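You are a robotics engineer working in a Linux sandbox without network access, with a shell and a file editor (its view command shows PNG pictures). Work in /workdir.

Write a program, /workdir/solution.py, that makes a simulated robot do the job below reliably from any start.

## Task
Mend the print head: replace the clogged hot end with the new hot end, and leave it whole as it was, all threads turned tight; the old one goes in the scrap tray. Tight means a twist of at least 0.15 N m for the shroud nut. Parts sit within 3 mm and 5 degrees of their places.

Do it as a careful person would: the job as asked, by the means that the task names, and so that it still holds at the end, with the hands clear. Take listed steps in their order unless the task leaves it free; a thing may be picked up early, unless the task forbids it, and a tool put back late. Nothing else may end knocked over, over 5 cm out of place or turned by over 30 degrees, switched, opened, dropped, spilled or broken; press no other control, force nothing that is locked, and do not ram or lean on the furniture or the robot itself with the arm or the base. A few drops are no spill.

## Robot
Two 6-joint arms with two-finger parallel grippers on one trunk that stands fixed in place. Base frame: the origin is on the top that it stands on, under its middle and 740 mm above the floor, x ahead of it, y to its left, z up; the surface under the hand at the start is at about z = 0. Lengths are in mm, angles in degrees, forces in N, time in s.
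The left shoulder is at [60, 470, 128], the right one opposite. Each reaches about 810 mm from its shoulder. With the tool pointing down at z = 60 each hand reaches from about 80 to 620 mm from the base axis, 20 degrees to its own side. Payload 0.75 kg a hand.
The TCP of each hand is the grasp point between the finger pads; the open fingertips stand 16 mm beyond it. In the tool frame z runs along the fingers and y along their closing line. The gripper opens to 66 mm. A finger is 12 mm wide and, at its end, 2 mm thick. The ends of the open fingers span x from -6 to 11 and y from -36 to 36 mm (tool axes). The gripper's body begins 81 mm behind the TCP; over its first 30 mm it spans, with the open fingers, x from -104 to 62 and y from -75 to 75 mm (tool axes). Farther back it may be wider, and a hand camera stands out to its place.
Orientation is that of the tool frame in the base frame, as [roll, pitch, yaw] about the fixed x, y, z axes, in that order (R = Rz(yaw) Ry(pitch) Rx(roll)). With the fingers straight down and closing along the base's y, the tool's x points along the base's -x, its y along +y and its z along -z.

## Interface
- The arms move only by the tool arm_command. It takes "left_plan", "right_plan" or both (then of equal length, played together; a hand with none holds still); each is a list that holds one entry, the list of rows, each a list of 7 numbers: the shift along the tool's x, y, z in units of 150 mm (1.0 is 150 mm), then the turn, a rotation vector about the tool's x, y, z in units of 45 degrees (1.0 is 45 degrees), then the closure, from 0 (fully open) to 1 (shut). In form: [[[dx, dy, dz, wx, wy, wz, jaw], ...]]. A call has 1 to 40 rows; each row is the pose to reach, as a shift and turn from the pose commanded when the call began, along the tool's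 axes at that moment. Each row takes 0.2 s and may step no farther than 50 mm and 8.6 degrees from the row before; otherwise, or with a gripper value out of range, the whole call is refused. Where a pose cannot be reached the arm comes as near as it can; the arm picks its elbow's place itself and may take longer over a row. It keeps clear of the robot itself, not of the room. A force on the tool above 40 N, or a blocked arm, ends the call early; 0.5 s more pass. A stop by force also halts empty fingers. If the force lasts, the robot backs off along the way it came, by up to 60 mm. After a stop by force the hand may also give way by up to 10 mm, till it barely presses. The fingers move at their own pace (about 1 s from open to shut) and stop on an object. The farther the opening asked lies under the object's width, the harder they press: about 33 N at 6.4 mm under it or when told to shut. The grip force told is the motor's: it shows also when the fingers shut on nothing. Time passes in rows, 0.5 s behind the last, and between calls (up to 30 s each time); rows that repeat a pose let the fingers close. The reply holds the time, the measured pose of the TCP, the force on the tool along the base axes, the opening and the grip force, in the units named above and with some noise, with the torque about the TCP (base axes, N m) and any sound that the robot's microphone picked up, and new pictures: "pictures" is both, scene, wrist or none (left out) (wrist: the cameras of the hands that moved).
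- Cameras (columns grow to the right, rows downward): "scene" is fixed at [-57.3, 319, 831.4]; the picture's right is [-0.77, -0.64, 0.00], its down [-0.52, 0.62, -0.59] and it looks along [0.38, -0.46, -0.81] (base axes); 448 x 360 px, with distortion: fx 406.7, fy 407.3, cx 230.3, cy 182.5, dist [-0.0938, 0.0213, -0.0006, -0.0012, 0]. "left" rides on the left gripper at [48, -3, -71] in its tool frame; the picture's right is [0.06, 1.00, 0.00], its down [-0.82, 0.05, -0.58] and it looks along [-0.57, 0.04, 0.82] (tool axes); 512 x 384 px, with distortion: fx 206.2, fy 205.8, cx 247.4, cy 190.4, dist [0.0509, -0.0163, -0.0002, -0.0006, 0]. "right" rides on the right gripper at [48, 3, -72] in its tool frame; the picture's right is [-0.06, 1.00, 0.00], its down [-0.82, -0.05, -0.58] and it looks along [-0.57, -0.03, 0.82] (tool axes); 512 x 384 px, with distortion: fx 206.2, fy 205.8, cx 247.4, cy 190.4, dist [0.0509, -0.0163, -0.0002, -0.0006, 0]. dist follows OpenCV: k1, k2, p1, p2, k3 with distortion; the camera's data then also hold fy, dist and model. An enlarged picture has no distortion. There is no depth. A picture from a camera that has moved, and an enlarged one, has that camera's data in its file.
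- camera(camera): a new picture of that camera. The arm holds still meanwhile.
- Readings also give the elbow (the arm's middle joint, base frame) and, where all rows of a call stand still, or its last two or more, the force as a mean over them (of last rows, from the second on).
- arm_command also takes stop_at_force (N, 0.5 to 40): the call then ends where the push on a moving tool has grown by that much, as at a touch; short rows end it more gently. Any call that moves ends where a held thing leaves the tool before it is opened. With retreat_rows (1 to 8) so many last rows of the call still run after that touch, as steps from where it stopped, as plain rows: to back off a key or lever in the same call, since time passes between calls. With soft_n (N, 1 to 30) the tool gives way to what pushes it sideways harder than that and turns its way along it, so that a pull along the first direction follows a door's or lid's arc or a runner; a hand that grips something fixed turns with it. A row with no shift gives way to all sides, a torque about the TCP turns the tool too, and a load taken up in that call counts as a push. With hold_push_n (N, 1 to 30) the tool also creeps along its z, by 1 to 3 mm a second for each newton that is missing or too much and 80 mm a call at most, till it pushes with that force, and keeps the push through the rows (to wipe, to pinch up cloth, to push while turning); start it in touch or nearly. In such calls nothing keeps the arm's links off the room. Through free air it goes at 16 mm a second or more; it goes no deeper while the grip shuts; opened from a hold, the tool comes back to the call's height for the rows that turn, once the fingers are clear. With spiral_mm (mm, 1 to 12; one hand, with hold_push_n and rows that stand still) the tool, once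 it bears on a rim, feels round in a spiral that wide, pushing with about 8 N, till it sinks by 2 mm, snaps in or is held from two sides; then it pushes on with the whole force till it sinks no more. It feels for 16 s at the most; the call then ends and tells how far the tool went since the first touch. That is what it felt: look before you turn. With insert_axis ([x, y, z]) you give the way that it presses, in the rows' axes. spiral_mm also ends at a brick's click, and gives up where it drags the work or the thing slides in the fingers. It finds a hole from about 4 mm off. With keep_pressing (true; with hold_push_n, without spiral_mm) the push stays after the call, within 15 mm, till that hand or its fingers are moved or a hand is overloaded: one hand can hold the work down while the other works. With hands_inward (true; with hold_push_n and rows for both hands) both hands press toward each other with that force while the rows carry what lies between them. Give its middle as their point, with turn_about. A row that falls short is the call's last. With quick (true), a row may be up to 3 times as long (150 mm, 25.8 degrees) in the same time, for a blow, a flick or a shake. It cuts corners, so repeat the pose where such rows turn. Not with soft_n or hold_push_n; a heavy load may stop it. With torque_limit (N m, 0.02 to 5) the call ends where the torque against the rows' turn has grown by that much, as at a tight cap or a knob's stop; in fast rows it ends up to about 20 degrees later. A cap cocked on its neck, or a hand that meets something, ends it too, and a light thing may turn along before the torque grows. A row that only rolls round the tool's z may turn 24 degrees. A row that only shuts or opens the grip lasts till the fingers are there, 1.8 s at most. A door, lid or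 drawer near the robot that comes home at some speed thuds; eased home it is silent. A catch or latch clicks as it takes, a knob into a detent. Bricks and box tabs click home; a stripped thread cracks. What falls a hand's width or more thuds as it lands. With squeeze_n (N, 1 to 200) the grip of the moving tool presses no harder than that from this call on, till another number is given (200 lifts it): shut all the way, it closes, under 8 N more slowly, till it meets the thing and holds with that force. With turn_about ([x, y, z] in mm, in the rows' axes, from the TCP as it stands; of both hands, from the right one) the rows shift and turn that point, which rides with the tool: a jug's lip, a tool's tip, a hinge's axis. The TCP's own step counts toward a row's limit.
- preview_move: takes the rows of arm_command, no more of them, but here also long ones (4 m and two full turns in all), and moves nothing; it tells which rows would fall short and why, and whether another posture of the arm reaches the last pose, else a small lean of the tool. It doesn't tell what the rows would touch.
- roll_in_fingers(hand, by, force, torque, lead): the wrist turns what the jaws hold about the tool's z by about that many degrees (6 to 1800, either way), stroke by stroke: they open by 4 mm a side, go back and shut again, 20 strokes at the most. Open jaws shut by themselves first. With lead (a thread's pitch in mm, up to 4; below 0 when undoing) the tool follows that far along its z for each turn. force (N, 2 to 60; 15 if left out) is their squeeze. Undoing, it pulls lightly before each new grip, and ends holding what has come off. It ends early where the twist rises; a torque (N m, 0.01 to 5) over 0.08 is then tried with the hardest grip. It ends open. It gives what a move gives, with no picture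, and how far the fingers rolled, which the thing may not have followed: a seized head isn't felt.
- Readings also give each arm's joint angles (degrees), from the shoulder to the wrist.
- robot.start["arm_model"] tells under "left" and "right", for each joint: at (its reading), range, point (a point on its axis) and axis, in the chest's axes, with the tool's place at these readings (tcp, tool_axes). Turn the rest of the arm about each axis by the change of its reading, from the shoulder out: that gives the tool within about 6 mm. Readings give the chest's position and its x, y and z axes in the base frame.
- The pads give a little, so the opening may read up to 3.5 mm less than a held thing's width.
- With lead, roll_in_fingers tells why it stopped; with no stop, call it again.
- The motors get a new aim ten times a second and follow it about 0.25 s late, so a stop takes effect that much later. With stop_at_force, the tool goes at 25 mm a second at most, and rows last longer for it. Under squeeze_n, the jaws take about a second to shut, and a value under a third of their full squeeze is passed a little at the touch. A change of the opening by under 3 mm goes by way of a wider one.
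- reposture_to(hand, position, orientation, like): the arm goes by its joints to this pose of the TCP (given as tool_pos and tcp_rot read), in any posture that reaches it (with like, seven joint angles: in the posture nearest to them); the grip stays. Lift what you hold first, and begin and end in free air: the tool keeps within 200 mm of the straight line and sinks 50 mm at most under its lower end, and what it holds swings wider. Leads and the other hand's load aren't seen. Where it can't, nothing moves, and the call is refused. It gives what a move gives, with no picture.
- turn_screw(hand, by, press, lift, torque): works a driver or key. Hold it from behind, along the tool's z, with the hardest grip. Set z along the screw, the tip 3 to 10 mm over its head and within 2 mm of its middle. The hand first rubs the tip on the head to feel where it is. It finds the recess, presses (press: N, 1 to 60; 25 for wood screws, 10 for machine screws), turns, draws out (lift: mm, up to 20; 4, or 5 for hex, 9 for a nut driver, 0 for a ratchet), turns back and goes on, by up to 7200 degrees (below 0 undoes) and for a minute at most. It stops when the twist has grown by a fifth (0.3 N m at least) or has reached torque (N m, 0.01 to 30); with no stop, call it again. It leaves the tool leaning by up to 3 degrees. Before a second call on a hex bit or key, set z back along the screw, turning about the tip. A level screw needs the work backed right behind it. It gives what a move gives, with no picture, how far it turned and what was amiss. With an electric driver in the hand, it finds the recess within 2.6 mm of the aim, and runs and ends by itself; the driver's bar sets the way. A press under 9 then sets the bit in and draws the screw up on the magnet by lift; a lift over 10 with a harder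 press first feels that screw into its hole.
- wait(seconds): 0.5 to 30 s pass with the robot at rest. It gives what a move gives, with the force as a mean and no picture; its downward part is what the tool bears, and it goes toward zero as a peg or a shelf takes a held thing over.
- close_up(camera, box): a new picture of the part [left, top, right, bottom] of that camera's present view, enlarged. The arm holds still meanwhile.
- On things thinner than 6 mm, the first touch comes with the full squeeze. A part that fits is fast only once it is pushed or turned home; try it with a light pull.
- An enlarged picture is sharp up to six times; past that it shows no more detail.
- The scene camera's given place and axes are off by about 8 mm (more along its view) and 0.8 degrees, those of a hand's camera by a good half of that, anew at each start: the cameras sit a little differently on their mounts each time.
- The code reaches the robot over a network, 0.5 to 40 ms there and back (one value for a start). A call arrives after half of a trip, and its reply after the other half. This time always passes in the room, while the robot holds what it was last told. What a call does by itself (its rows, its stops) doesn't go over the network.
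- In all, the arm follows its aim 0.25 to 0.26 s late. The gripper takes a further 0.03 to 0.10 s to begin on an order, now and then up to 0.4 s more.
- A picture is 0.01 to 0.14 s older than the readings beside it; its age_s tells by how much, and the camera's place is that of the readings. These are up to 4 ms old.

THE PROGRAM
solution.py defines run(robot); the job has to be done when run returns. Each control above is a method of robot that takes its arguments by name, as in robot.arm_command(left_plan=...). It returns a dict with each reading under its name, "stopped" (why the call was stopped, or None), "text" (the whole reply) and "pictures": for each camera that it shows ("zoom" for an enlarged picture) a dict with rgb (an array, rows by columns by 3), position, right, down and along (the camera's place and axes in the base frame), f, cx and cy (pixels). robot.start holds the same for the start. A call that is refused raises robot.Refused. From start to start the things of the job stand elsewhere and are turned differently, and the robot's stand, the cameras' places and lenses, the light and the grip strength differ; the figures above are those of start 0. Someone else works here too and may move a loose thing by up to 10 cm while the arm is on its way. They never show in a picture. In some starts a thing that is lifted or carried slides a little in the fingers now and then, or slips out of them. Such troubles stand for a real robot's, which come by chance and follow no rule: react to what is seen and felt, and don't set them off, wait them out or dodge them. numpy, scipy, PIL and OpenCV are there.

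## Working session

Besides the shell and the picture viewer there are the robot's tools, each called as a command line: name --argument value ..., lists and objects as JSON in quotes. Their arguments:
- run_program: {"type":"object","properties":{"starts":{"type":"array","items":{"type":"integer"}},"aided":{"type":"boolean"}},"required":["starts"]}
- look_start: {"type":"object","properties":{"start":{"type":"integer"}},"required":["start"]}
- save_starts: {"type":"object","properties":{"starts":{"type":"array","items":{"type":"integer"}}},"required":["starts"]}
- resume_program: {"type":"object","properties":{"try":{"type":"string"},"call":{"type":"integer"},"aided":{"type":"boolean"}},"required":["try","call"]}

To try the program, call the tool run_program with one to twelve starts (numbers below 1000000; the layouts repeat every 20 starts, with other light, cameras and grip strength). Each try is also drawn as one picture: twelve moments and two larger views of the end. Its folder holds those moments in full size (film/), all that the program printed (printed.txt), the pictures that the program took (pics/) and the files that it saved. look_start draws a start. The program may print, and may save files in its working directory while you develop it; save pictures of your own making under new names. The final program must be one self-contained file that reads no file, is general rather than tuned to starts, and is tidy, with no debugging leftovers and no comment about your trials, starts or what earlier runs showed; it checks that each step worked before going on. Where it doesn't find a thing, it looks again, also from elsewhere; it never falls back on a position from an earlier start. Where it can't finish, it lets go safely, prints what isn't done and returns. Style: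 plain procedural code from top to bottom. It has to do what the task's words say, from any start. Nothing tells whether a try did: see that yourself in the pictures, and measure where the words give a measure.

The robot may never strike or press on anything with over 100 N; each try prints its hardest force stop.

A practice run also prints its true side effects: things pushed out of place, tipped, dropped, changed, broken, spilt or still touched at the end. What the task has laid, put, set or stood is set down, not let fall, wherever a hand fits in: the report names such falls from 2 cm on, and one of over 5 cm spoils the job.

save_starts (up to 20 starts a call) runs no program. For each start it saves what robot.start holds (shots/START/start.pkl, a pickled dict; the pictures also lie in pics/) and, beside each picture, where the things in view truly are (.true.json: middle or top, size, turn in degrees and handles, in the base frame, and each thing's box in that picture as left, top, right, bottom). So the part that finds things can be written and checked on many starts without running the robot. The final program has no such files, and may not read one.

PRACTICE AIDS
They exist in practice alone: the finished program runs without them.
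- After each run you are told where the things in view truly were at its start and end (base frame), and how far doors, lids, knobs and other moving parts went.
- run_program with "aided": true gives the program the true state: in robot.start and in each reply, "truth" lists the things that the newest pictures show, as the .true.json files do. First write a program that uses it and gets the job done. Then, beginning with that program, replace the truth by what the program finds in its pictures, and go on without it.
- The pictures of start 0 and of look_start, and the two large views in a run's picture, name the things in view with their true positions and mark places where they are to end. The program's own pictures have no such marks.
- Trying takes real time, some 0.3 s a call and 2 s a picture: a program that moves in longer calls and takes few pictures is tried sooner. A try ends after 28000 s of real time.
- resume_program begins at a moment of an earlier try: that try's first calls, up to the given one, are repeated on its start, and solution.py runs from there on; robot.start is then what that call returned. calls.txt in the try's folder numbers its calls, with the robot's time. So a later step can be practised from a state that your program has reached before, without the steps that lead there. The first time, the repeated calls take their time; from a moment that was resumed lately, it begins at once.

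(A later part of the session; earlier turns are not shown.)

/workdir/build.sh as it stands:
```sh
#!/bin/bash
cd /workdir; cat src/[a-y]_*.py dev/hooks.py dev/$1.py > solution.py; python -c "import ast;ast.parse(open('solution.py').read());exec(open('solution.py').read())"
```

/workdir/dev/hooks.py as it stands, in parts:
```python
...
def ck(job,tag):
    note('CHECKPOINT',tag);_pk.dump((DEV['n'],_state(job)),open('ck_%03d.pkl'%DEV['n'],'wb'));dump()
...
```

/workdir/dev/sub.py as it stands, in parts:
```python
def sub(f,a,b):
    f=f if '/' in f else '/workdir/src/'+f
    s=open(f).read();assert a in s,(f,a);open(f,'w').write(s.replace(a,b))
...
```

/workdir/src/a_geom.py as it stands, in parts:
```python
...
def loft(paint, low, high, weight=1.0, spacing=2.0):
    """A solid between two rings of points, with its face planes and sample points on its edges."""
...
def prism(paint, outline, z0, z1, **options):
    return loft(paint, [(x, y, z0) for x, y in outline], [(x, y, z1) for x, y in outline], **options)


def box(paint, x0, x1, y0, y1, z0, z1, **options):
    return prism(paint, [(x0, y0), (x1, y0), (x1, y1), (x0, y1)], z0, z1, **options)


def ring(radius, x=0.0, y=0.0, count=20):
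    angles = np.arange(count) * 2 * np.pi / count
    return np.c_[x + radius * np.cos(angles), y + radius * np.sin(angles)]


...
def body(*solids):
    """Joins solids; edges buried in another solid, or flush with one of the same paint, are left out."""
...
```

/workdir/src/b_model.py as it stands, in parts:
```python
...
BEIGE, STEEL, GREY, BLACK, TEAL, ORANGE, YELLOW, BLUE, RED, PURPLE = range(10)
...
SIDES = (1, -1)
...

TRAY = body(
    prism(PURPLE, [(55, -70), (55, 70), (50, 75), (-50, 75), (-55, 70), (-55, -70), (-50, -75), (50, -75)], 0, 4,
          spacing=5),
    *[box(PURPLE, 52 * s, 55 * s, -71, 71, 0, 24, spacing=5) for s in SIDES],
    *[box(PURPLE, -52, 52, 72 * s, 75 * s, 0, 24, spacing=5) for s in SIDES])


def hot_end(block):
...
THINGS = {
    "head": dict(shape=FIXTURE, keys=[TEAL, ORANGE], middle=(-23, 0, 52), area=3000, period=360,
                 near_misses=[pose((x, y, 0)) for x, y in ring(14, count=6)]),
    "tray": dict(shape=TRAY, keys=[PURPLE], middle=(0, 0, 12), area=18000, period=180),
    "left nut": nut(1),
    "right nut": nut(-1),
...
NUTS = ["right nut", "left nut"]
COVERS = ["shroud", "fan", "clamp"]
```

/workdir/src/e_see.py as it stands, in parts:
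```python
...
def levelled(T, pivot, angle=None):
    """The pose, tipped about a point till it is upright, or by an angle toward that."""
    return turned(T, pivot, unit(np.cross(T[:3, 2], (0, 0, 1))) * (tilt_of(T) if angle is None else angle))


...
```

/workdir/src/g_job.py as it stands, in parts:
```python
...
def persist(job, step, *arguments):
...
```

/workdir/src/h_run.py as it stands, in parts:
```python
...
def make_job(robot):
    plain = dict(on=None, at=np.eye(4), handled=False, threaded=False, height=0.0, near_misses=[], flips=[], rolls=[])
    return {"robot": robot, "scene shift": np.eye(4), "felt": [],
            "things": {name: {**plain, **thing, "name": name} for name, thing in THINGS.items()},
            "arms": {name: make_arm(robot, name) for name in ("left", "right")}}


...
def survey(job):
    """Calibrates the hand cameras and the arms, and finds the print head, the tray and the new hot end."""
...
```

```bash
cd /workdir; cat src/g_job.py src/h_run.py; cat dev/hooks.py dev/x6.py dev/t25.py
```

```text
# ---------------------------------------------------------------- handling the parts

STROKE = 315


def holds(arm, part):
    return part["width"] - 4.5 < arm["opening"] < part["width"] + 3


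def reach_for(job, arm, part, later=()):
    """Sets the open fingers round a part, looking again on the way down."""
    grip, first = best_grip(job, arm, part, later), place_of(job, part)
    hover = 26 - apply(inv(grip), part["shape"]["corners"])[:, 2].min()
    arm["gap"] = FULL_OPENING
    travel(job, arm, drawn_back(first @ grip, hover + 28))
    for step in range(5):
        before = place_of(job, part)
        if part["on"] == "head":
            sight_head(job, arm)
        if not sight(job, arm, part):
            raise Setback("the %s isn't where it was" % part["name"])
        change = inv(before) @ place_of(job, part)
        if norm(change[:3, 3]) > 15 or norm(turn_of(change)) > 25:
            raise Setback("the %s has been moved" % part["name"])
        if step and norm(change[:3, 3]) < 2.5:
            break
        arm["gap"] = part["gap"]
        move(arm, drawn_back(place_of(job, part) @ grip, hover), pace=10)
    target = within_reach(arm, place_of(job, part) @ grip)
    move(arm, drawn_back(target, hover - 4), target, pace=6)
    settle(arm, target, within=0.8)


def turn_nut(arm, way, gap, **options):
    """Rolls the wrist to the end of its stroke, anticlockwise for way 1. Returns the angle and why it stopped."""
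    before, arm["gap"] = arm["q"][5], gap
    stopped = roll(arm, way * STROKE / 2 - arm["aim"][5] * roll_sense(arm), **options)
    return (arm["q"][5] - before) * roll_sense(arm), stopped


def wind(part, angle):
    """Keeps count of how far up its thread a nut is."""
    part["height"] = min(part["height"], THREAD_LENGTH) + THREAD_PITCH * angle / 360
    height = np.clip(part["height"], 0, THREAD_LENGTH)
    part["at"] = raised(part["home"], height) @ pose(turn=(0, 0, yaw_of(part["at"]) + angle))


def centre_on_nut(job, arm, part):
    place = place_of(job, part)
    settle(arm, place @ grip_of(part, yaw_of(inv(place) @ hand(arm) @ POINTING_DOWN)), within=0.9)


def unscrew(job, arm, part):
    """Turns the nut till a light pull lifts it."""
    for _ in range(14):
        angle, stopped = turn_nut(arm, 1, 0)
        wind(part, angle)
        if stopped or not holds(arm, part):
            raise Setback("the fingers came off the %s" % part["name"])
        if part["height"] > THREAD_LENGTH:
            before = hand(arm)
            move(arm, raised(before, 6.5), pace=3, free=False)
            if hand(arm)[2, 3] - before[2, 3] > 3.5:
                part["at"] = raised(part["at"], hand(arm)[2, 3] - before[2, 3])
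                return
        turn_nut(arm, -1, part["gap"])
        centre_on_nut(job, arm, part)
    raise Setback("the %s doesn't come off" % part["name"])


def lift_clear(job, arm, part):
    points = apply(place_of(job, part), part["shape"]["samples"][:, 0])
    target = raised(hand(arm), max(12, 9 - height_over(relief(job, part, 8), points).min()))
    move(arm, target, pace=5, free=False)
    if not holds(arm, part) or hand(arm)[2, 3] < target[2, 3] - 9:
        raise Setback("the %s didn't come along" % part["name"])


def pick_up(job, arm, part, later):
    reach_for(job, arm, part, later)
    part.update(handled=True, tries=0)
    if part["threaded"] and part["on"] == "head":
        unscrew(job, arm, part)
    else:
        set_gap(arm, 0)
    if not holds(arm, part):
        raise Setback("the fingers missed the %s" % part["name"])
    part.update(at=inv(hand(arm)) @ place_of(job, part), on=arm["name"])
    lift_clear(job, arm, part)


def let_go(job, arm, part):
    note_place(job, part, place_of(job, part))
    set_gap(arm, part["gap"])
    move(arm, drawn_back(hand(arm), 34), pace=8)


def set_down(job, arm, part, spot):
    planned = part["at"]
    travel(job, arm, raised(spot, 30) @ inv(planned))
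    sight_in_hand(job, arm, part)
    if not holds(arm, part) or norm(turn_of(inv(planned) @ part["at"])) > 12:
        raise Setback("the %s has slipped" % part["name"])
    for height in (13, -4):
        move(arm, raised(spot, height) @ inv(part["at"]), pace=4, free=False)
        if place_of(job, part)[2, 3] - spot[2, 3] > max(height, 2) + 5:
            job["felt"].append(apply(place_of(job, part), part["shape"]["corners"]))
            raise Setback("something lies under the %s" % part["name"])
    let_go(job, arm, part)


def lay_aside(job, arm, part, takers):
    set_down(job, arm, part, free_spot(job, arm, part, takers))
    sight(job, arm, part)


def scrap(job, arm, part):
    """Looks at the tray from over one of its ends, then lays the held part in its middle."""
    tray = job["things"]["tray"]
    turn = min((pose((0, 0, 4), (0, 0, yaw)) for yaw in (90, -90)),
               key=lambda T: awkwardness(job, arm, tray["at"] @ T @ inv(part["at"])))
    before = tray["at"]
    travel(job, arm, raised(before @ turn, 50) @ inv(part["at"]) @ pose((55, 0, 0)))
    if not sight(job, arm, tray) or norm(tray["at"][:3, 3] - before[:3, 3]) > 15:
        tray["on"] = None
        raise Setback("the tray isn't where it was")
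    set_down(job, arm, part, tray["at"] @ turn)
    sight(job, arm, part)


def lower(job, arm, part, seat):
    """Feels the held part down onto its seat in short steps. Returns how far above it the part stays."""
    first = height = place_of(job, part)[2, 3] - seat[2, 3]
    stalls = 0
    while stalls < 3:
        step = 12 if 16 < height < first - 8 and not stalls else 5 + stalls
        wiggle(arm, raised(seat, height - step) @ inv(part["at"]))
        sunk, height = height - place_of(job, part)[2, 3] + seat[2, 3], place_of(job, part)[2, 3] - seat[2, 3]
        stalls += sunk < 1.2
        if height < 1.2 and sunk < step - 2 or height < -4:
            break
    return height


def mount(job, arm, part):
    """Lines the held part up over its home, lowers it there and lets go; a nut is left on its thread's start."""
    home, rest = job["things"]["head"]["at"] @ part["home"], 0
    if part["threaded"]:
        yaw, rest = yaw_of(inv(home) @ place_of(job, part)), THREAD_LENGTH
        home = min((home @ pose(turn=(0, 0, yaw + turn)) for turn in (0, 60, -60)),
                   key=lambda T: awkwardness(job, arm, T @ inv(part["at"])))
    x, z = part["lead_in"][0]
    part["tries"] += 1
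    travel(job, arm, home @ pose((x, 0, z + 14)) @ inv(part["at"]))
    for x, z in [(x, z + 3)] + part["lead_in"]:
        if not (holds(arm, part) and sight_in_hand(job, arm, part) and grips_well(part)):
            raise Setback("the %s has slipped" % part["name"])
        sight_head(job, arm)
        move(arm, home @ pose((x, 0, z)) @ inv(part["at"]), pace=6)
        if (x, z) in part["lead_in"]:
            settle(arm, home @ pose((x, 0, z)) @ inv(part["at"]), part["at"][:3, 3])
    if abs(lower(job, arm, part, raised(home, rest))) > 2.2:
        raise Setback("the %s doesn't go in" % part["name"])
    part["height"] = rest
    let_go(job, arm, part)
    sight_head(job, arm)
    sight(job, arm, part)


def bring(job, part, goal):
    """Takes a part to the table, the tray or the head, by way of the table where one grip can't do it all."""
    tray = job["things"]["tray"]
    for _ in range(10):
        for thing in [tray] * (goal == "tray") + [part]:
            if not thing["on"]:
                find(job, thing)
        if part["on"] == goal:
            return
        here = place_of(job, part)
        there = tray["at"] if goal == "tray" else job["things"]["head"]["at"] @ part["home"]
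        arm, taker = nearest_arm(job, here, there), nearest_arm(job, there)
        if part["on"] in job["arms"]:
            arm = job["arms"][part["on"]]
        else:
            arm = arm if strain(arm, here) < EASY_STRETCH else nearest_arm(job, here)
            pick_up(job, arm, part, [there] if goal == "head" and not part["threaded"] else [])
        too_far = arm is not taker and strain(arm, there) > EASY_STRETCH
        if goal == "table" or too_far or part["tries"] > 1 or not grips_well(part):
            lay_aside(job, arm, part, [arm, taker])
        elif goal == "tray":
            scrap(job, arm, part)
        else:
            mount(job, arm, part)
    raise Setback("the %s won't stay where it is put" % part["name"])


def back_off(job):
    """After a setback: notes what has left the fingers, frees an empty hand and lifts both clear."""
    for arm in job["arms"].values():
        if things_on(job, arm["name"]):
            take_readings(arm, job["robot"].wait(seconds=0.5))
        for part in things_on(job, arm["name"]):
            if not holds(arm, part):
                part.update(at=place_of(job, part), on=None)
        if arm["gap"] == 0 and not things_on(job, arm["name"]):
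            set_gap(arm, arm["opening"] + 12)
        if hand(arm)[2, 3] < 110:
            move(arm, raised(hand(arm), 115 - hand(arm)[2, 3]), pace=8, free=False)


def persist(job, step, *arguments):
    for attempts_left in range(7, -1, -1):
        try:
            if attempts_left < 7:
                back_off(job)
            return step(job, *arguments)
        except Setback as setback:
            if not attempts_left:
                raise
            print("Trying again: %s." % setback)


# ---------------------------------------------------------------- the job

def make_job(robot):
    plain = dict(on=None, at=np.eye(4), handled=False, threaded=False, height=0.0, near_misses=[], flips=[], rolls=[])
    return {"robot": robot, "scene shift": np.eye(4), "felt": [],
            "things": {name: {**plain, **thing, "name": name} for name, thing in THINGS.items()},
            "arms": {name: make_arm(robot, name) for name in ("left", "right")}}


def calibrate_arms(job):
    """Fits the print head's place and the joints' zero errors to two views from each hand."""
    head, arms, views = job["things"]["head"], list(job["arms"].values()), []
    for arm in sorted(arms, key=lambda arm: strain(arm, head["at"])):
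        for x, y, z, yaw in ((-70, 10, 150, 0), (-50, 150, 170, -50)):
            place = apply(head["at"], (x, 0, z)) + (0, y * side_of(arm), 0)
            travel(job, arm, facing_down(*place, yaw * side_of(arm)))
            seen = search(job, arm["name"], head)
            if seen is not None:
                views.append((arm, arm["q"], inv(hand(arm)) @ seen))
    if len({arm["name"] for arm, _, _ in views}) < 2:
        raise Setback("a hand's camera can't make out the print head")

    def misses(values):
        head["at"] = pose((*values[:2], 0), (0, 0, values[2]))
        arms[0]["bias"], arms[1]["bias"] = values[3:].reshape(2, 6).copy()
        errors = [inv(head["at"]) @ forward(arm, q + arm["bias"])[0] @ seen for arm, q, seen in views]
        return np.concatenate([np.r_[T[:3, 3] / 0.5, turn_of(T) / 0.3] for T in errors]
                              + [arm["bias"] / (1.5, 0.4, 0.8, 2, 2, 2) for arm in arms])

    misses(least_squares(misses, np.r_[head["at"][:2, 3], yaw_of(head["at"]), np.zeros(12)]).x)


def survey(job):
    """Calibrates the hand cameras and the arms, and finds the print head, the tray and the new hot end."""
    things, head = job["things"], job["things"]["head"]
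    for arm in job["arms"].values():
        arm["gap"] = FULL_OPENING
        for yaw in (0, 40, -40):
            go_over(job, arm, resting_pose(arm) @ pose(turn=(0, 0, yaw)))
            if calibrate_camera(job, arm):
                break
    for name in NUTS + COVERS + ["clogged hot end"]:
        things[name].update(on="head", at=things[name]["home"])
    find(job, head)
    calibrate_arms(job)
    if "from afar" in head:
        job["scene shift"] = head["at"] @ inv(levelled(head["from afar"], head.pop("from afar")[:3, 3]))
    find(job, things["tray"])
    find(job, things["new hot end"])

# ======================= development hooks (not part of the final program)
import pickle as _pk, time as _time, traceback as _tb, sys as _sys
np.set_printoptions(precision=2,suppress=True,linewidth=220)
DEV=dict(log=[],last={},f=None,n=0,arms={})
def note(*a):
    if DEV['f'] is None: DEV['f']=open('notes.txt','w')
    print('[%d %.0fs]'%(DEV['n'],DEV['last'].get('clock',0)),*a,file=DEV['f'],flush=True)
def p6(T): return '%s %s'%(T[:3,3].round(1),turn_of(T).round(1))
def h6(arm): return p6(hand(arm)@POINTING_DOWN)
class Spy:
    def __init__(s,r): s.r=r; s.start=r.start; s.Refused=r.Refused; DEV['last']=dict(r.start); DEV['log']=[]; DEV['n']=0; DEV['f']=None
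    def __getattr__(s,n):
        def f(**k):
            r=getattr(s.r,n)(**k); DEV['n']+=1
            DEV['last'].update({a:b for a,b in r.items() if a not in('pictures','text')})
            for c,p in (r.get('pictures') or {}).items():
                DEV['log'].append(dict(cam=k.get('camera',c),box=k.get('box'),call=DEV['n'],tag=_sys._getframe(2).f_code.co_name,pic={a:b for a,b in p.items() if a!='rgb'},truth=r.get('truth'),state={a:b for a,b in DEV['last'].items() if a not in('pictures','text','arm_model','truth')}))
                cv2.imwrite('s%03d.png'%(len(DEV['log'])-1),p['rgb'][:,:,::-1])
            if r.get('stopped'): note('STOP',n,r['stopped'],'|',r['text'][:200].replace('\n','; '))
            for l in r['text'].split('\n'):
                if 'sound' in l or 'hear' in l: note('SOUND',l)
            return r
        return f
def dump(): _pk.dump(DEV['log'],open('log.pkl','wb'))
def ft(arm): return 'F%s T%s op %s ff %s'%tuple(DEV['last'][arm['name']+k] for k in('_wrist_force','_torque','_opening','_finger_force'))
def guarded(fn):
    def run(robot):
        try: fn(Spy(robot))
        except Exception: note(_tb.format_exc()); print(_tb.format_exc()[-200:])
        dump()
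    return run
def checkpoint(tag,state):
    def strip(x):
        if isinstance(x,dict): return {k:strip(v) for k,v in x.items() if k not in('robot','shape','rgb')}
        if isinstance(x,list): return [strip(v) for v in x]
        return x
    note('CHECKPOINT',tag);_pk.dump((DEV['n'],strip(state)),open('ck_%s.pkl'%tag.replace(' ','_'),'wb'))
def tr(n): return [(t['centre'],t['yaw'],t['tilt']) for t in DEV['last'].get('truth') or [] if n in t['name'] and 'centre' in t]
def _wrap(name,show):
    f=globals()[name]
    def g(*a,**k):
        try: r=f(*a,**k)
        except Setback as e:
            note('!!',name,e); raise
        try: note(name,show(r,*a,**k))
        except Exception as e: note(name,'?',repr(e))
        return r
    globals()[name]=g
_fit=fit
def fit(view,group,*a,**k):
    r=_fit(view,group,*a,**k);DEV.setdefault('shares',[]).append(round(float(r[1]),2));return r
_lp=likely_poses
def likely_poses(*a,**k):
    r=_lp(*a,**k);DEV.setdefault('shares',[]).append('o%.2f'%r[0][0]);return r
def _sh(): return ' '.join(map(str,DEV.pop('shares',[])))
def _me(r,job,view,thing,guess,slack):
    r=r[0]
    DEV['log'][-1].setdefault('meas',[]).append(dict(name=thing['name'],guess=guess,slack=slack,seen=r))
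    d=None if r is None else inv(guess@pose(thing['middle']))@r@pose(thing['middle'])
    return '#%d %s(%s) %s -> %s'%(len(DEV['log'])-1,thing['name'],thing['on'],_sh(),'NONE' if r is None else p6(d))
def _state(job): return dict(things={n:{k:t[k] for k in t if k not in THINGS[n]} for n,t in job['things'].items()},arms={n:{k:v for k,v in a.items() if k!='robot'} for n,a in job['arms'].items()},rest={k:v for k,v in job.items() if k not in('robot','things','arms')})
def restore(job,st):
    for n in st['things']: job['things'][n].update(st['things'][n])
    for n in st['arms']: job['arms'][n].update(st['arms'][n])
    job.update(st['rest'])
_look=look
def look(job,camera,*a,**k):
    v=_look(job,camera,*a,**k);DEV['log'][-1].update(tag=_sys._getframe(1).f_code.co_name,T=v['T'],job=_pk.loads(_pk.dumps(_state(job))));return v
def ck(job,tag):
    note('CHECKPOINT',tag);_pk.dump((DEV['n'],_state(job)),open('ck_%03d.pkl'%DEV['n'],'wb'));dump()
_wrap('measure',_me)
_wrap('calibrate_camera',lambda r,job,arm:'%s %s %s'%(r,_sh(),p6(arm['mount'])))
_wrap('find',lambda r,job,t:'%s %s %s'%(t['name'],t['on'],p6(t['at'])))
_wrap('calibrate_arms',lambda r,job:'%s bias %s %s'%(p6(job['things']['head']['at']),*[a['bias'] for a in job['arms'].values()]))
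_wrap('wiggle',lambda r,arm,T:'z %.1f err %s %s'%(hand(arm)[2,3],(hand(arm)[:3,3]-T[:3,3]).round(1),ft(arm)))
_wrap('lower',lambda r,job,arm,p,seat:'%s %.1f'%(p['name'],r))
_wrap('move',lambda r,arm,*T,**k:'%s %s err %s %s'%(arm['name'][0],h6(arm),(hand(arm)[:3,3]-T[-1][:3,3]).round(1),ft(arm) if k.get('free') is False else ''))
_wrap('settle',lambda r,arm,T,point=(0,0,16),**k:'err %s %s'%((apply(hand(arm),point)-apply(T,point)).round(1),turn_of(hand(arm)@inv(T)).round(1)))
_wrap('roll',lambda r,arm,angle,*a,**k:'%.0f q6 %.1f %s %s'%(angle,arm['q'][5],h6(arm),ft(arm)))
for _n in('pick_up','lay_aside','scrap','mount'): _wrap(_n,lambda r,job,arm,p,*a:'=== %s %s on %s %s'%(arm['name'],p['name'],p['on'],p6(p['at'] if p['on']!='head' else inv(p['home'])@p['at'])))
@guarded
def run(robot):
    job=make_job(robot);T=job['things']
    survey(job)
    for n,g in [(n,'table') for n in COVERS]+[('clogged hot end','tray'),('new hot end','head')]+[(n,'head') for n in COVERS[::-1]]:
        ck(job,n+' '+g);persist(job,bring,T[n],g)
    ck(job,'end')
from t22 import *
P=dict(x=55,y=75,c=5,w=3,h=24,t=0.,f=4)
def tray(p):
    def o(d,z): 
        x,y,c=p['x']-d,p['y']-d,p['c']-d*.58
        return [(a,b,z) for a,b in [(x,c-y),(x,y-c),(x-c,y),(c-x,y),(-x,y-c),(-x,c-y),(c-x,-y),(x-c,-y)]]
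    A,B,C,D=o(p['t'],0),o(p['t']+p['w'],0),o(0,p['h']),o(p['w'],p['h'])
    return [(body(loft(PURPLE,o(p['t']+1,0.1),o(p['t']+1,4),weight=0),*[loft(PURPLE,[A[k-1],A[k],B[k],B[k-1]],[C[k-1],C[k],D[k],D[k-1]],spacing=5) for k in range(8)]),np.eye(4))]
items=[]
for n in (0,5,12,18):
    for i,l in enumerate(load(f'014_start{n}')):
        if 'meas' not in l or l['cam']=='scene' or (n==5 and i>50): continue
        m=l['meas'][-1]
        if m['seen'] is None or m['name']!='tray': continue
        job,v=mkjob(l);items.append(dict(view=v,build=tray,T=m['seen'],slack=[5,5,1,1,1,5],others=surroundings(job,job['things']['tray'],v)))
P2=bundle(items,P,['y','c','w','h','t'],reaches=(12,8,6,4,4,3),sig=3.0)
cv2.imwrite('m1.png',cv2.resize(mont([overlay(it['view'],moved(it['T'],tray(P2)),it['others'],gain=1.5) for it in items[:2]],2,[0,1]),None,fx=.7,fy=.7,interpolation=cv2.INTER_AREA))
```

```bash
cd /workdir; cat dev/mock.py dev/t22.py dev/sub.py dev/mv.py; sed -n 1,200p dev/lib.py | head -80; cat dev/x7.py; ls runs
```

```text
"""Kinematic stand-in for the robot, to catch logic errors offline: python dev/mock.py START [events]"""
import os,sys
os.environ['OMP_NUM_THREADS']='1';os.environ['OPENBLAS_NUM_THREADS']='1'
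os.chdir('/workdir')
from lib import *
from t14 import truth
LOBE=body(prism(ORANGE,ring(10.44+.45*np.cos(np.arange(48)*np.pi/3),count=48)[[-2,-1,0,1,2,22,23,24,25,26]],4.4,13.6),prism(ORANGE,ring(10.05,count=24),4.4,13.6))
class Mock:
    class Refused(Exception): pass
    def __init__(s,n,events=None):
        s.start=pickle.load(open(f'shots/{n}/start.pkl','rb'));s.start.pop('truth',None);t=truth(n);t.update(truth((n+20)%40));s.rng=np.random.default_rng(n)
        s.H=pose((*t['neck clamp']['centre'][:2],0));s.clock=0;s.events=events;s.n=0
        s.T={k:s.H@v['home'] for k,v in THINGS.items() if 'home' in v};s.T['head']=s.H
        e=t['new hot end'];s.T['new hot end']=pose(e['centre'],(0,0,e['yaw']+90))@pose((4,0,-11))
        e=t['scrap tray'];s.T['tray']=pose((*e['centre'][:2],0),(0,0,e['yaw']))
        s.arm={k:make_arm(s,k) for k in('left','right')};s.th={'left nut':0.,'right nut':0.}
        for a in s.arm.values(): a.update(bias=s.rng.normal(0,1,6)*[.4,.4,.4,1,1,1],held=None,tq=0.)
    def read(s,stopped=None):
        r=dict(stopped=stopped,text='',clock=s.clock,pictures={})
        for k,a in s.arm.items():
            T=forward(a,a['q'])[0];q=np.zeros(7);q[JOINTS]=a['q']
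            r.update({k+'_tool_pos':T[:3,3].tolist(),k+'_tcp_rot':Rotation.from_matrix(T[:3,:3]).as_euler('xyz',degrees=True).tolist(),k+'_joint angles':q.tolist(),k+'_opening':a['opening'],k+'_torque':[0,0,a['tq']],k+'_wrist_force':[0,0,0],k+'_finger_force':0})
        return r
    def wait(s,seconds): s.clock+=seconds;return s.read()
    def drop(s,a):
        n=a['held'];a['held']=None;T=s.T[n];h=s.H@THINGS[n]['home'];e=inv(h)@T
        if norm(e[:2,3])<3: s.T[n]=h@pose((0,0,min(5,s.th.get(n,0))),(0,0,yaw_of(e) if n in s.th else 0));return
        k=np.abs(T[2,:3]).argmax();up=T[:3,k]*np.sign(T[2,k]);c=apply(T,THINGS[n]['shape']['corners']).mean(0)
        T=pose(c,unit(np.cross(up,(0,0,1)))*np.degrees(np.arccos(min(1,up[2]))))@pose(-c)@T
        z=4*(np.abs((inv(s.T['tray'])@T)[:2,3])<(50,70)).all()-apply(T,THINGS[n]['shape']['corners'])[:,2].min()
        if z<-10 or z>8: print('MOCK fall',n,z)
        s.T[n]=raised(T,z)
    def arm_command(s,torque_limit=None,squeeze_n=None,**k):
        (name,rows),=[(a[:-5],b[0]) for a,b in k.items() if a.endswith('_plan')];a=s.arm[name];B=forward(a,a['aim'])[0];prev=np.eye(4);s.n+=1;stopped=None
        assert 1<=len(rows)<=40
        for r in rows:
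            X=pose(np.array(r[:3])*150,np.array(r[3:6])*45);d=inv(prev)@X;prev=X;w=turn_of(d)
            if norm(d[:3,3])>50 or (norm(w)>8.6 and not(norm(w[:2])<.01 and norm(w)<=24.01)): raise s.Refused('row too long %s %s'%(d[:3,3],w))
        for r in rows:
            X=B@pose(np.array(r[:3])*150,np.array(r[3:6])*45);a['aim']=solve(a,X,a['aim']);s.clock+=.2;before=hand(a)
            if abs(a['aim'][5])>175.5: print('MOCK q6 limit',a['aim'])
            c=a['aim']-a['sag'];a['q']=np.clip(a['q'],c-a['drag'],c+a['drag']);gap=66*(1-r[6])
            if a['held'] and gap>a['opening']: s.drop(a)
            if not a['held']:
                for n,t in THINGS.items():
                    if 'width' not in t: continue
                    c=apply(inv(before)@s.T[n],t['shape']['samples'][:,0]);c=c[(c[:,2]<16)&(np.abs(c[:,0]-3)<(9 if n=="shroud" else 21))]
                    if len(c) and abs(c[:,1].min()+c[:,1].max())<8 and c[:,0].min()<6 and c[:,0].max()>0:
                        w=np.ptp(c[:,1]);w=t['width'] if n=='shroud' or abs(w-t['width'])<3 else w
                        if gap<w<a['opening']: a.update(held=n,G=inv(before)@s.T[n],opening=w-.8);break
                if not a['held']: a['opening']=gap;a['tq']=0.
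            if a['held']:
                n=a['held'];T=hand(a)@a['G'];h=s.H@THINGS[n]['home'];e=inv(h)@T
                if n in s.th and norm(e[:2,3])<4 and (e[2,3]<6 or s.th[n]<4.8):
                    s.th[n]=min(5,s.th[n]+.8*yaw_of(hand(a)@inv(before))/360)
                    if s.th[n]<4.8 or e[2,3]<5:
                        T=raised(T,max(0,s.th[n])-e[2,3]);a['q']=solve(a,T@inv(a['G']),a['q']+a['bias'])-a['bias']
                    a['tq']=max(0,-s.th[n])*8
                    if torque_limit and a['tq']>torque_limit: stopped='torque'
                elif n not in s.th and norm(e[:2,3])<4 and e[2,3]<0:
                    T=raised(T,-e[2,3]);a['q']=solve(a,T@inv(a['G']),a['q']+a['bias'])-a['bias']
                s.T[n]=T
            if s.events: stopped=s.events(s,a) or stopped
            if stopped: break
        s.clock+=.5
        return s.read(stopped)
    def close_up(s,camera,box):
        p=dict(s.start['pictures'][camera]);h,w=p['rgb'].shape[:2];z=w/(box[2]-box[0])
        p.update(f=p['f']*z,cx=(p['cx']-box[0])*z,cy=(p['cy']-box[1])*z);p.pop('dist');v=make_view(p)
        sc=[(THINGS[n]['shape'],T) for n,T in s.T.items()]+[(LOBE,s.T[n]@pose(turn=(0,0,45*k))) for n in s.th for k in range(4)]
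        if camera in s.arm: a=s.arm[camera];v['T']=hand(a)@a['mount'];sc.append((fingers(a['opening']),hand(a)))
        eye=v['T'][:3,3];rays=rays_of(v,np.stack(np.meshgrid(np.arange(w),np.arange(h)),-1));D=np.full((h,w),np.inf);C=np.tile(PAINTS[0],(h,w,1))
        for sh,T in sc:
            o=apply(inv(T),eye)
            for so in sh['solids']:
                px=project(v,apply(T,so['corners']));x0,y0=np.clip(px.min(0),0,(w,h)).astype(int);x1,y1=np.clip(px.max(0)+2,0,(w,h)).astype(int)
                if x1<=x0 or y1<=y0: continue
                sl=rays[y0:y1,x0:x1]@(T[:3,:3]@so['normals'].T)+1e-12;re=(so['offsets']-so['normals']@o)/sl;en=np.where(sl<0,re,0);f=en.argmax(-1);en=en.max(-1)
                hit=(en<np.where(sl>0,re,np.inf).min(-1))&(en<D[y0:y1,x0:x1]);D[y0:y1,x0:x1][hit]=en[hit]
                C[y0:y1,x0:x1][hit]=PAINTS[so['paint']]+np.outer((so['normals']@T[:3,:3].T@(.1,.15,.4))[f[hit]]-.3,(0,0,1))
        g=C[...,2]-(C[...,0]+C[...,1])/3
        p['rgb']=np.clip(cv2.GaussianBlur(np.exp(np.stack([g+C[...,0],g,g+C[...,1]],-1))-15,(0,0),.7),0,255).astype(np.uint8)
        r=s.read();r['pictures']={'zoom':p};return r
if __name__=='__main__':
    n=int(sys.argv[1]);ev=None
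    if len(sys.argv)>2: import events;ev=eval('events.'+sys.argv[2])
    m=Mock(n,ev);src=open('solution.py').read();d=f'/tmp/mock{n}';os.system(f'rm -rf {d};mkdir {d}');os.chdir(d);ns={};exec(compile(src,'/workdir/solution.py','exec'),ns);ns['run'](m)
    print('mock',n,'t %.0f calls %d'%(m.clock,m.n),{k:round(float(norm((inv(m.H@v['home'])@m.T[k])[:3,3])),1) for k,v in THINGS.items() if 'home' in v},'in tray',(inv(m.T['tray'])@m.T['clogged hot end'])[:3,3],m.th)
from t18 import *
def mkjob(l):
    st=l['job'];job=dict(things={n:dict(THINGS[n],**st['things'][n]) for n in st['things']},arms={k:dict(a) for k,a in st['arms'].items()},**st['rest'])
    v=getview(l);v['T']=l['T']
    if l['cam']!='scene': a=job['arms'][l['cam']];v['fingers']=[(fingers(a['opening']),inv(a['mount']))]
    return job,v
if __name__=='__main__':
  R={}
  for n in (0,5,12,18):
    L=load(f'014_start{n}')
    for i,l in enumerate(L):
        if 'meas' not in l: continue
        m=l['meas'][-1];nm=m['name']
        if m['seen'] is None or l['job']['things'][nm]['on']!='head' or i>52: continue
        job,v=mkjob(L[i-1]);head=job['things']['head']
        for t in things_on(job,'head'): t['at']=t['home']@pose(turn=(0,0,22.5 if t.get('threaded') and len(sys.argv)>1 else 0))
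        sh,s1,_=fit(v,moved(L[i-1]['meas'][-1]['seen'],pieces(job,head)),surroundings(job,head,v),head['at'],[5,5,5,2,2,2],(8,5,3));seen=sh@L[i-1]['meas'][-1]['seen']
        _,v2=mkjob(l);v2['T']=head['at']@inv(seen)@v['T'];t=job['things'][nm]
        g=v2['T']@inv(l['T'])@m['seen']
        sh,s2,_=fit(v2,[(t['shape'],g)],surroundings(job,t,v2),g,[5,5,5,2,2,2],(8,5,3))
        e=inv(head['at']@pose(t['home'][:3,3]))@sh@g
        R.setdefault(nm[-3:],[]).append(np.r_[n,i,e[:3,3],e[1,2]*-57.3,e[0,2]*57.3,yaw_of(e),s1,s2])
  for k,r in R.items():
    r=np.array(r)
    if k=='nut': print(r)
    print(k,len(r),r[:,2:].mean(0),r[:,2:8].std(0))
def sub(f,a,b):
    f=f if '/' in f else '/workdir/src/'+f
    s=open(f).read();assert a in s,(f,a);open(f,'w').write(s.replace(a,b))
def redef(f,name,text):
    """replace the top-level function name by text"""
    import re
    f=f if '/' in f else '/workdir/src/'+f
    s=open(f).read();m=re.search(r'^def %s\(.*?(?=^\S(?<!\))|\Z)'%name,s[:],re.S|re.M)
    a=m.start();m2=re.search(r'\n\n\n(?=\S)',s[a:]);b=a+m2.start()+1 if m2 else len(s)
    open(f,'w').write(s[:a]+text.strip('\n')+'\n'+s[b:] if text.strip() else s[:a-2]+s[b:])
import cv2,glob,sys
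sys.path.insert(0,'dev')
from mont import mont
run=sys.argv[1]; cols=int(sys.argv[2]); ids=[]
for a in sys.argv[3:]:
    if '-' in a: x,y=a.split('-'); ids+=range(int(x),int(y)+1)
    else: ids.append(int(a))
d=glob.glob(f'runs/{run}*')[0]
ims=[cv2.rotate(cv2.imread(glob.glob(f'{d}/**/s{i:03d}.png',recursive=True)[0]),cv2.ROTATE_180) for i in ids]
cv2.imwrite('dev/m1.png',mont(ims,cols,ids))
import glob,pickle,sys,os
sys.path.insert(0,'/workdir/dev')
from mont import mont
for _f in sorted(glob.glob('/workdir/src/[a-y]_*.py')): exec(compile(open(_f).read(),_f,'exec'))
np.set_printoptions(precision=2,suppress=True,linewidth=220)
def load(run):
    d=glob.glob(f'/workdir/runs/{run}*')[0]; L=pickle.load(open(d+'/log.pkl','rb'))
    for i,l in enumerate(L): l['file']=f'{d}/s{i:03d}.png'
    return L
def getview(l):
    p=dict(l['pic']); p['rgb']=cv2.imread(l['file'])[:,:,::-1]
    if 'dist' in p:
        K=np.array([[p['f'],0,p['cx']],[0,p['fy'],p['cy']],[0,0,1]]);K2=K.copy();K2[1,1]=p['f']
        p['rgb']=cv2.undistort(np.ascontiguousarray(p['rgb']),K,np.array(p['dist']),None,K2)
    return make_view(p)
def rpose(r,h):
    T=np.eye(4); T[:3,:3]=Rotation.from_euler('xyz',r[h+'_tcp_rot'],degrees=True).as_matrix(); T[:3,3]=r[h+'_tool_pos']; return T
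def overlay(view,group,others=[],s=2,rot=True,gain=1):
    im=cv2.resize(np.clip(255*(view['rgb'][:,:,::-1]/255)**(1/gain),0,255).astype(np.uint8),None,fx=s,fy=s,interpolation=cv2.INTER_CUBIC)
    m=match_edges(view,group,others,np.eye(4),5) if group else None
    if m is not None:
        g,mer=nearest_peaks(m,np.zeros(len(m['J'])),1.2)
        for p,k in zip(project(view,m['points']),mer):
            q=((p+.5)*s-.5)
            if s>=2: cv2.circle(im,tuple(np.round(q*16).astype(int)),14,(0,255,0) if k>.3 else (255,0,255),-1,cv2.LINE_AA,4)
            else: im[int(round(q[1])),int(round(q[0]))]=(0,255,0) if k>.3 else (255,0,255)
    return cv2.rotate(im,cv2.ROTATE_180) if rot else im
def bundle(items,P,free,reaches=(12,8,6,4,4,4),sig=3.0,verbose=True):
    """items: dicts(view, build(P)->group in object frame, T object pose, others, slack). Refines P[free] and each T."""
    P=dict(P);P0=dict(P);n=len(free)
    for it in items: it.setdefault('T0',it['T'].copy())
    for reach in reaches:
        Ms=[];cache={}
        for it in items:
            b=it['build']
            if b not in cache:
                g=b(P);base=np.vstack([apply(T,s['samples'][:,0]) for s,T in g]);D=[]
                for k in free:
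                    g2=b({**P,k:P[k]+1e-4});D.append((np.vstack([apply(T,s['samples'][:,0]) for s,T in g2])-base)/1e-4)
                from scipy.spatial import cKDTree
                cache[b]=(g,cKDTree(base),np.array(D).reshape(n,len(base),3))
            g,tree,D=cache[b]
            m=match_edges(it['view'],[(s,it['T']@T) for s,T in g],it.get('others',[]),it['T'],reach+1)
            idx=tree.query(apply(inv(it['T']),m['points']))[1]
            m['G']=np.einsum('knc,nc->nk',D[:,idx],m['J'][:,:3]);Ms.append(m)
        N=n+6*len(items);x=np.zeros(N)
        for width in np.geomspace(.6*reach,.3*reach,6):
            A=np.zeros((N,N));bb=np.zeros(N)
            A[:n,:n]+=np.eye(n)/sig**2;bb[:n]-=(np.array([P[k]-P0[k] for k in free])+x[:n])/sig**2
            for j,(m,it) in enumerate(zip(Ms,items)):
                ix=np.r_[np.arange(n),n+6*j+np.arange(6)];J=np.c_[m['G'],m['J']]
                g,mer=nearest_peaks(m,J@x[ix],width);w=mer*m['weights']/max(width,1.5)**2
                A[np.ix_(ix,ix)]+=J.T@(J*w[:,None]);bb[ix]+=J.T@(w*g)
                pr=1/np.array(it.get('slack',[20,20,20,8,8,8]),float)**2;d=inv(it['T0'])@it['T']
                A[ix[n:],ix[n:]]+=pr;bb[ix[n:]]-=pr*(np.r_[d[:3,3],turn_of(d)]+x[ix[n:]])
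                it['share']=np.average(np.minimum(1,2*mer),weights=m['weights']);it['rms']=np.sqrt(np.average(g**2,weights=mer+1e-12))
            x+=np.linalg.solve(A,bb)
        for i,k in enumerate(free): P[k]+=x[i]
        for j,it in enumerate(items): it['T']=it['T']@pose(x[n+6*j:n+6*j+3],x[n+6*j+3:n+6*j+6])
    sd=np.sqrt(np.diag(np.linalg.inv(A)))
    if verbose:
        print(', '.join(f'{k}={P[k]:.2f}' for k in free));print('sd',sd[:n]);print('share',np.array([it['share'] for it in items]));print('rms',np.array([it['rms'] for it in items]))
    return P
@guarded
def run(robot):
    job=make_job(robot);arm=job['arms']['left']
    move(job['arms']['right'],resting_pose(job['arms']['right']),pace=34)
    T0=facing_down(300,150,190)
    def rep(tag,want): note(tag,'lead',(arm['aim']-arm['q'])[:5],'err',hand(arm)[:3,3]-want[:3,3],DEV['last']['left_wrist_force'])
    for variant in ('plain','plain+wait','relax'):
        move(arm,raised(T0,30));move(arm,raised(T0,20))
        lead=arm['sag']+arm['drag']*np.sign(solve(arm,T0,arm['q'])-arm['q'])*[0,1,1,0,1,0]
        for k in range(9):
            want=raised(T0,-4*k-(k>0)*60);q=solve(arm,want,arm['q']);q0=arm['q'];n=2 if k>1 else 8
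            aims=[q0+(q-q0)*s+lead for s in np.arange(1,n+1)/n]
            if variant=='relax':
                send(arm,[q0+lead*.9]+aims+[aims[-1],q+arm['sag']]);a=arm['aim'];arm['aim']=aims[-1];rep(variant,want);arm['aim']=a
            else: send(arm,aims);rep(variant,want)
            if k==1: lead=aims[-1]-arm['q']
            if variant=='plain+wait' and k%2: take_readings(arm,robot.wait(seconds=2));rep('   waited',want)
    for k in range(8):
        want=raised(T0,-80+4*(k%2));q=solve(arm,want,arm['q']);q0=arm['q']
        lead=arm['sag']+arm['drag']*np.sign(q-q0)*[0,1,1,0,1,0]
        send(arm,[q0+lead,q+lead]);rep('updown',want)
002_start0
003_start0
005_start0
005_start31
006_start0
007_start0
007_start20
007_start40
008_start0
009_start0
010_start0
011_start0
012_start0
012_start31
013_start0
013_start12
013_start18
013_start5
014_start0
014_start12
014_start18
014_start5
015_start0
```

```bash
cd /workdir/dev; python - <<'E'
from sub import *
sub('b_model.py','''TRAY = body(
    prism(PURPLE, [(55, -70), (55, 70), (50, 75), (-50, 75), (-55, 70), (-55, -70), (-50, -75), (50, -75)], 0, 4,
          spacing=5),
    *[box(PURPLE, 52 * s, 55 * s, -71, 71, 0, 24, spacing=5) for s in SIDES],
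    *[box(PURPLE, -52, 52, 72 * s, 75 * s, 0, 24, spacing=5) for s in SIDES])

''','''
def scrap_tray():
    def outline(inset, z):
        x, y, cut = 55 - inset, 75.1 - inset, 5 - 0.58 * inset
        return [(a * s, b * s, z) for s in SIDES for a, b in ((x, cut - y), (x, y - cut), (x - cut, y), (cut - x, y))]

    def wall(k, inset, z):
        outer, inner = outline(inset, z), outline(inset + 2.3, z)
        return [outer[k - 1], outer[k], inner[k], inner[k - 1]]

    return body(loft(PURPLE, outline(2.9, 0.1), outline(2.9, 4), weight=0),
                *[loft(PURPLE, wall(k, 1.9, 0), wall(k, 0, 24), spacing=5) for k in range(8)])

''')
sub('b_model.py','shape=TRAY','shape=scrap_tray()')
sub('/workdir/dev/mock.py',"ring(10.44+.45*np.cos(np.arange(48)*np.pi/3),count=48)[[-2,-1,0,1,2,22,23,24,25,26]],4.4,13.6),prism(ORANGE,ring(10.05,count=24),4.4,13.6))","ring(10.49+.47*np.cos(np.arange(48)*np.pi/3),count=48)[[-2,-1,0,1,2,22,23,24,25,26]],4.2,13.67),prism(ORANGE,ring(10.05,count=24),4.2,13.67))")
sub('/workdir/dev/t22.py',"job=dict(things={n:dict(THINGS[n],**st['things'][n]) for n in st['things']},arms={k:dict(a) for k,a in st['arms'].items()},**st['rest'])","plain=dict(handled=False,threaded=False,height=0.,near_misses=[],flips=[],rolls=[]);job=dict(things={n:{**plain,**st['things'][n],**THINGS[n]} for n in st['things']},arms={k:dict(a) for k,a in st['arms'].items()},**{'felt':[],**st['rest']})")
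sub('h_run.py','''job["scene shift"] = head["at"] @ inv(levelled(head["from afar"], head.pop("from afar")[:3, 3]))''','''job["scene shift"] = head["at"] @ inv(levelled(head["from afar"], head["from afar"][:3, 3]))''')
E
cat > x6.py <<'E'
@guarded
def run(robot):
    job=make_job(robot);T=job['things']
    survey(job)
    for n,g in [(n,'table') for n in NUTS+COVERS]+[('clogged hot end','tray'),('new hot end','head')]+[(n,'head') for n in COVERS[::-1]+NUTS[::-1]]:
        ck(job,n+' '+g);persist(job,bring,T[n],g)
    ck(job,'end')
E
cd ..; ./build.sh x6; cd dev; (time python mock.py 0) 2>&1 | tail -20 & (time python mock.py 5) 2>&1 | tail -20; wait
```

```text
mock 5 t 535 calls 208 {'left nut': 5.0, 'right nut': 5.0, 'shroud': 0.0, 'fan': 0.0, 'clamp': 0.0, 'clogged hot end': 271.8, 'new hot end': 0.0} in tray [-0.16 -0.09  3.9 ] {'left nut': np.float64(4.9997023917741865), 'right nut': np.float64(4.999766039974628)}

real	1m31.752s
user	1m27.263s
sys	0m3.103s
MOCK fall fan -40.895984215174785
Trying again: the fan is nowhere to be seen.
Trying again: the fan is nowhere to be seen.
Trying again: the fan is nowhere to be seen.
Trying again: the fan is nowhere to be seen.
Trying again: the fan is nowhere to be seen.
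Trying again: the fan is nowhere to be seen.
Trying again: the fan is nowhere to be seen.
 g
    try: r=f(*a,**k)
           ~^^^^^^^^
  File "/workdir/solution.py", line 1029, in find
    raise Setback("the %s is nowhere to be seen" % thing["name"])
Setback: the fan is nowhere to be seen

mock 0 t 1090 calls 332 {'left nut': 157.5, 'right nut': 147.4, 'shroud': 161.1, 'fan': 41.1, 'clamp': 0.0, 'clogged hot end': 281.5, 'new hot end': 0.0} in tray [-0.16  0.09  3.9 ] {'left nut': 5, 'right nut': 5}

real	2m1.124s
user	1m54.163s
sys	0m5.379s
```

```bash
cd /workdir; grep -n "CHECKPOINT" /tmp/mock0/notes.txt; awk '/CHECKPOINT fan head/{f=1} f' /tmp/mock0/notes.txt | head -60 | cut -c1-200
```

```text
48:[37 50s] CHECKPOINT right nut table
90:[71 129s] CHECKPOINT left nut table
134:[105 209s] CHECKPOINT shroud table
152:[122 236s] CHECKPOINT fan table
170:[138 256s] CHECKPOINT clamp table
188:[154 278s] CHECKPOINT clogged hot end tray
224:[189 337s] CHECKPOINT new hot end head
269:[229 402s] CHECKPOINT clamp head
297:[253 441s] CHECKPOINT fan head
[253 441s] CHECKPOINT fan head
[254 444s] move l [307.5 222.3  63.8] [  -0.    -0.  -135.1] err [-0.  -0.1 -0.1] 
[255 444s] measure #85 fan(table) 1.0 o0.99 -> [-0.4 -2.7  0.4] [0.4 0.4 0.3]
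[256 446s] move l [309.1 220.   36.2] [  -0.    -0.  -134.8] err [ 0.  -0.1 -0.1] 
[257 446s] measure #86 fan(table) 1.0 o0.99 -> [ 0.2 -0.3 -0.3] [0.5 0.3 0. ]
[258 448s] move l [309.4 219.8  19. ] [  -0.    -0.  -134.8] err [-0.1 -0.3 -0.1] 
[258 448s] settle err [-0.1 -0.3 -0.1] [-0.  0. -0.]
[260 450s] move l [309.4 219.7  30.8] [  -0.    -0.  -134.8] err [ 0.1 -0.  -0.1] F[0, 0, 0] T[0, 0, 0.0] op 39.2 ff 0
[260 450s] pick_up === left fan on left [ 3.8 -0.1 18.9] [180.  -0.  -0.]
[261 454s] move l [272.6  59.8  88. ] [  0.   -0.  179.9] err [-0.   0.1  0.2] 
[262 454s] measure #87 fan(left) 1.0 o0.99 -> [ 0.1 -0.2 -0.2] [ 0.6  0.3 -0. ]
[263 454s] measure #88 head(table) 0.83 -> [-0.2  0.5 -0.9] [-1.5 -0.3  0.2]
[264 456s] move l [272.4  60.1  77. ] [ -0.4   0.9 179.9] err [-0.1  0.1  0. ] 
[265 456s] measure #89 fan(left) 0.99 o0.99 -> [-0.  0. -0.] [0. 0. 0.]
[266 456s] measure #90 head(table) 0.81 -> [ 0.4 -0.8 -0.2] [0.  0.3 0.1]
[267 457s] move l [272.4  60.   74.2] [ -0.5   0.9 179.9] err [-0.  -0.   0.3] 
[267 457s] settle err [ 0.  -0.   0.3] [-0. -0.  0.]
[268 457s] measure #91 fan(left) 0.99 o0.99 -> [ 0. -0. -0.] [-0. -0.  0.]
[269 457s] measure #92 head(table) 0.81 -> [-0. -0.  0.] [-0.   0.  -0.1]
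[270 459s] move l [274.6  60.   67.1] [ -0.5   0.9 179.9] err [0.  0.  0.1] 
[270 459s] settle err [0.  0.  0.1] [-0. -0.  0.]
[271 462s] wiggle z 62.2 err [0.  0.  0.1] F[0, 0, 0] T[0, 0, 0.0] op 39.2 ff 0
[272 464s] wiggle z 59.9 err [-0.3  0.7  2.7] F[0, 0, 0] T[0, 0, 0.0] op 39.2 ff 0
[272 464s] lower fan -0.1
[274 467s] move l [275.   59.9  93.9] [ -0.6   1.1 179.9] err [-0.   0.1 -0. ] 
[275 467s] measure #93 head(table) 0.68 0.68 0.22 0.12 0.16 0.2 0.15 0.15 -> [-0.3  0.7  0.4] [ 0.  -0.3 -0.1]
[276 467s] measure #94 fan(head) 0.07 0.08 -> NONE
[277 467s] mount === left fan on None [278.6  60.5  40.8] [ 0.2  0.1 -0.1]
[279 475s] move l [278.5  60.7 170. ] [ 0. -0. -0.] err [-0.1  0.2  0. ] 
[281 480s] move l [278.5  60.6 170. ] [ -0.  -0. -90.] err [-0.   0.1  0. ] 
[283 485s] move l [278.4  60.8 170. ] [  -0.1    0.  -180. ] err [-0.2  0.2  0. ] 
[286 493s] move l [209.8 370.1 199.5] [-0.  0.  0.] err [-0.2  0.1 -0.5] 
[288 496s] move l [199.7 130.3 290. ] [-0.  0. -0.] err [-0.3  0.3 -0. ] 
[290 501s] move l [249.8 130.4 290. ] [-0.  0. 80.] err [-0.2  0.4  0. ] 
[293 508s] move l [249.8 130.4 290. ] [ -0.  -0. -90.] err [-0.2  0.4  0. ] 
[295 513s] move l [299.7 130.3 290.1] [  0.   0. 180.] err [-0.3  0.3  0.1] 
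[298 521s] move l [209.8 370.1 199.5] [-0.  0. -0.] err [-0.2  0.1 -0.5] 
[299 525s] move r [ 200. -130.  290.] [-0. -0. -0.] err [ 0. -0. -0.] 
[301 529s] move r [ 250. -130.  290.] [  0.  -0. -80.] err [ 0. -0. -0.] 
[304 537s] move r [ 250.  -130.1  290. ] [-0.  0. 90.] err [ 0.  -0.1 -0. ] 
[306 542s] move r [ 299.9 -130.   290. ] [  -0.    0. -180.] err [-0.1  0.   0. ] 
[307 542s] !! find the fan is nowhere to be seen
[309 550s] move r [ 210. -370.  200.] [ 0.  0. -0.] err [-0. -0.  0.] 
[310 554s] move l [278.4  60.6 170.2] [-0.  0.  0.] err [-0.2  0.1  0.2] 
[312 558s] move l [278.5  60.6 170.2] [ -0.  -0. -90.] err [-0.   0.1  0.2] 
[314 563s] move l [278.4  60.8 170.2] [  -0.    0. -180.] err [-0.2  0.2  0.2] 
[317 571s] move l [209.8 370.1 199.5] [-0.  0.  0.] err [-0.2  0.1 -0.5] 
[319 574s] move l [199.7 130.3 290. ] [-0.  0. -0.] err [-0.3  0.3 -0. ] 
[321 579s] move l [249.8 130.4 290. ] [-0.  0. 80.] err [-0.2  0.4  0. ] 
[324 587s] move l [249.8 130.4 290. ] [ -0.  -0. -90.] err [-0.2  0.4  0. ] 
[326 591s] move l [299.7 130.3 290.1] [  0.   0. 180.] err [-0.3  0.3  0.1] 
[329 600s] move l [209.8 370.1 199.5] [-0.  0.  0.] err [-0.2  0.1 -0.5] 
[330 603s] move r [ 200. -130.  290.] [-0. -0. -0.] err [ 0. -0.  0.] 
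[332 608s] move r [ 250. -130.  290.] [  0.  -0. -80.] err [-0. -0.  0.] 
[335 615s] move r [ 250.  -130.1  290. ] [-0.  0. 90.] err [ 0.  -0.1  0. ] 
[337 620s] move r [ 299.9 -130.   290. ] [  -0.    0. -180.] err [-0.1  0.   0. ] 
[338 620s] !! find the fan is nowhere to be seen
[340 628s] move r [ 210. -370.  200.] [-0.  0. -0.] err [-0. -0.  0.] 
[341 632s] move l [278.4  60.6 170.2] [-0.  0.  0.] err [-0.2  0.1  0.2] 
[343 637s] move l [278.5  60.6 170.2] [ -0.  -0. -90.] err [-0.   0.1  0.2] 
```

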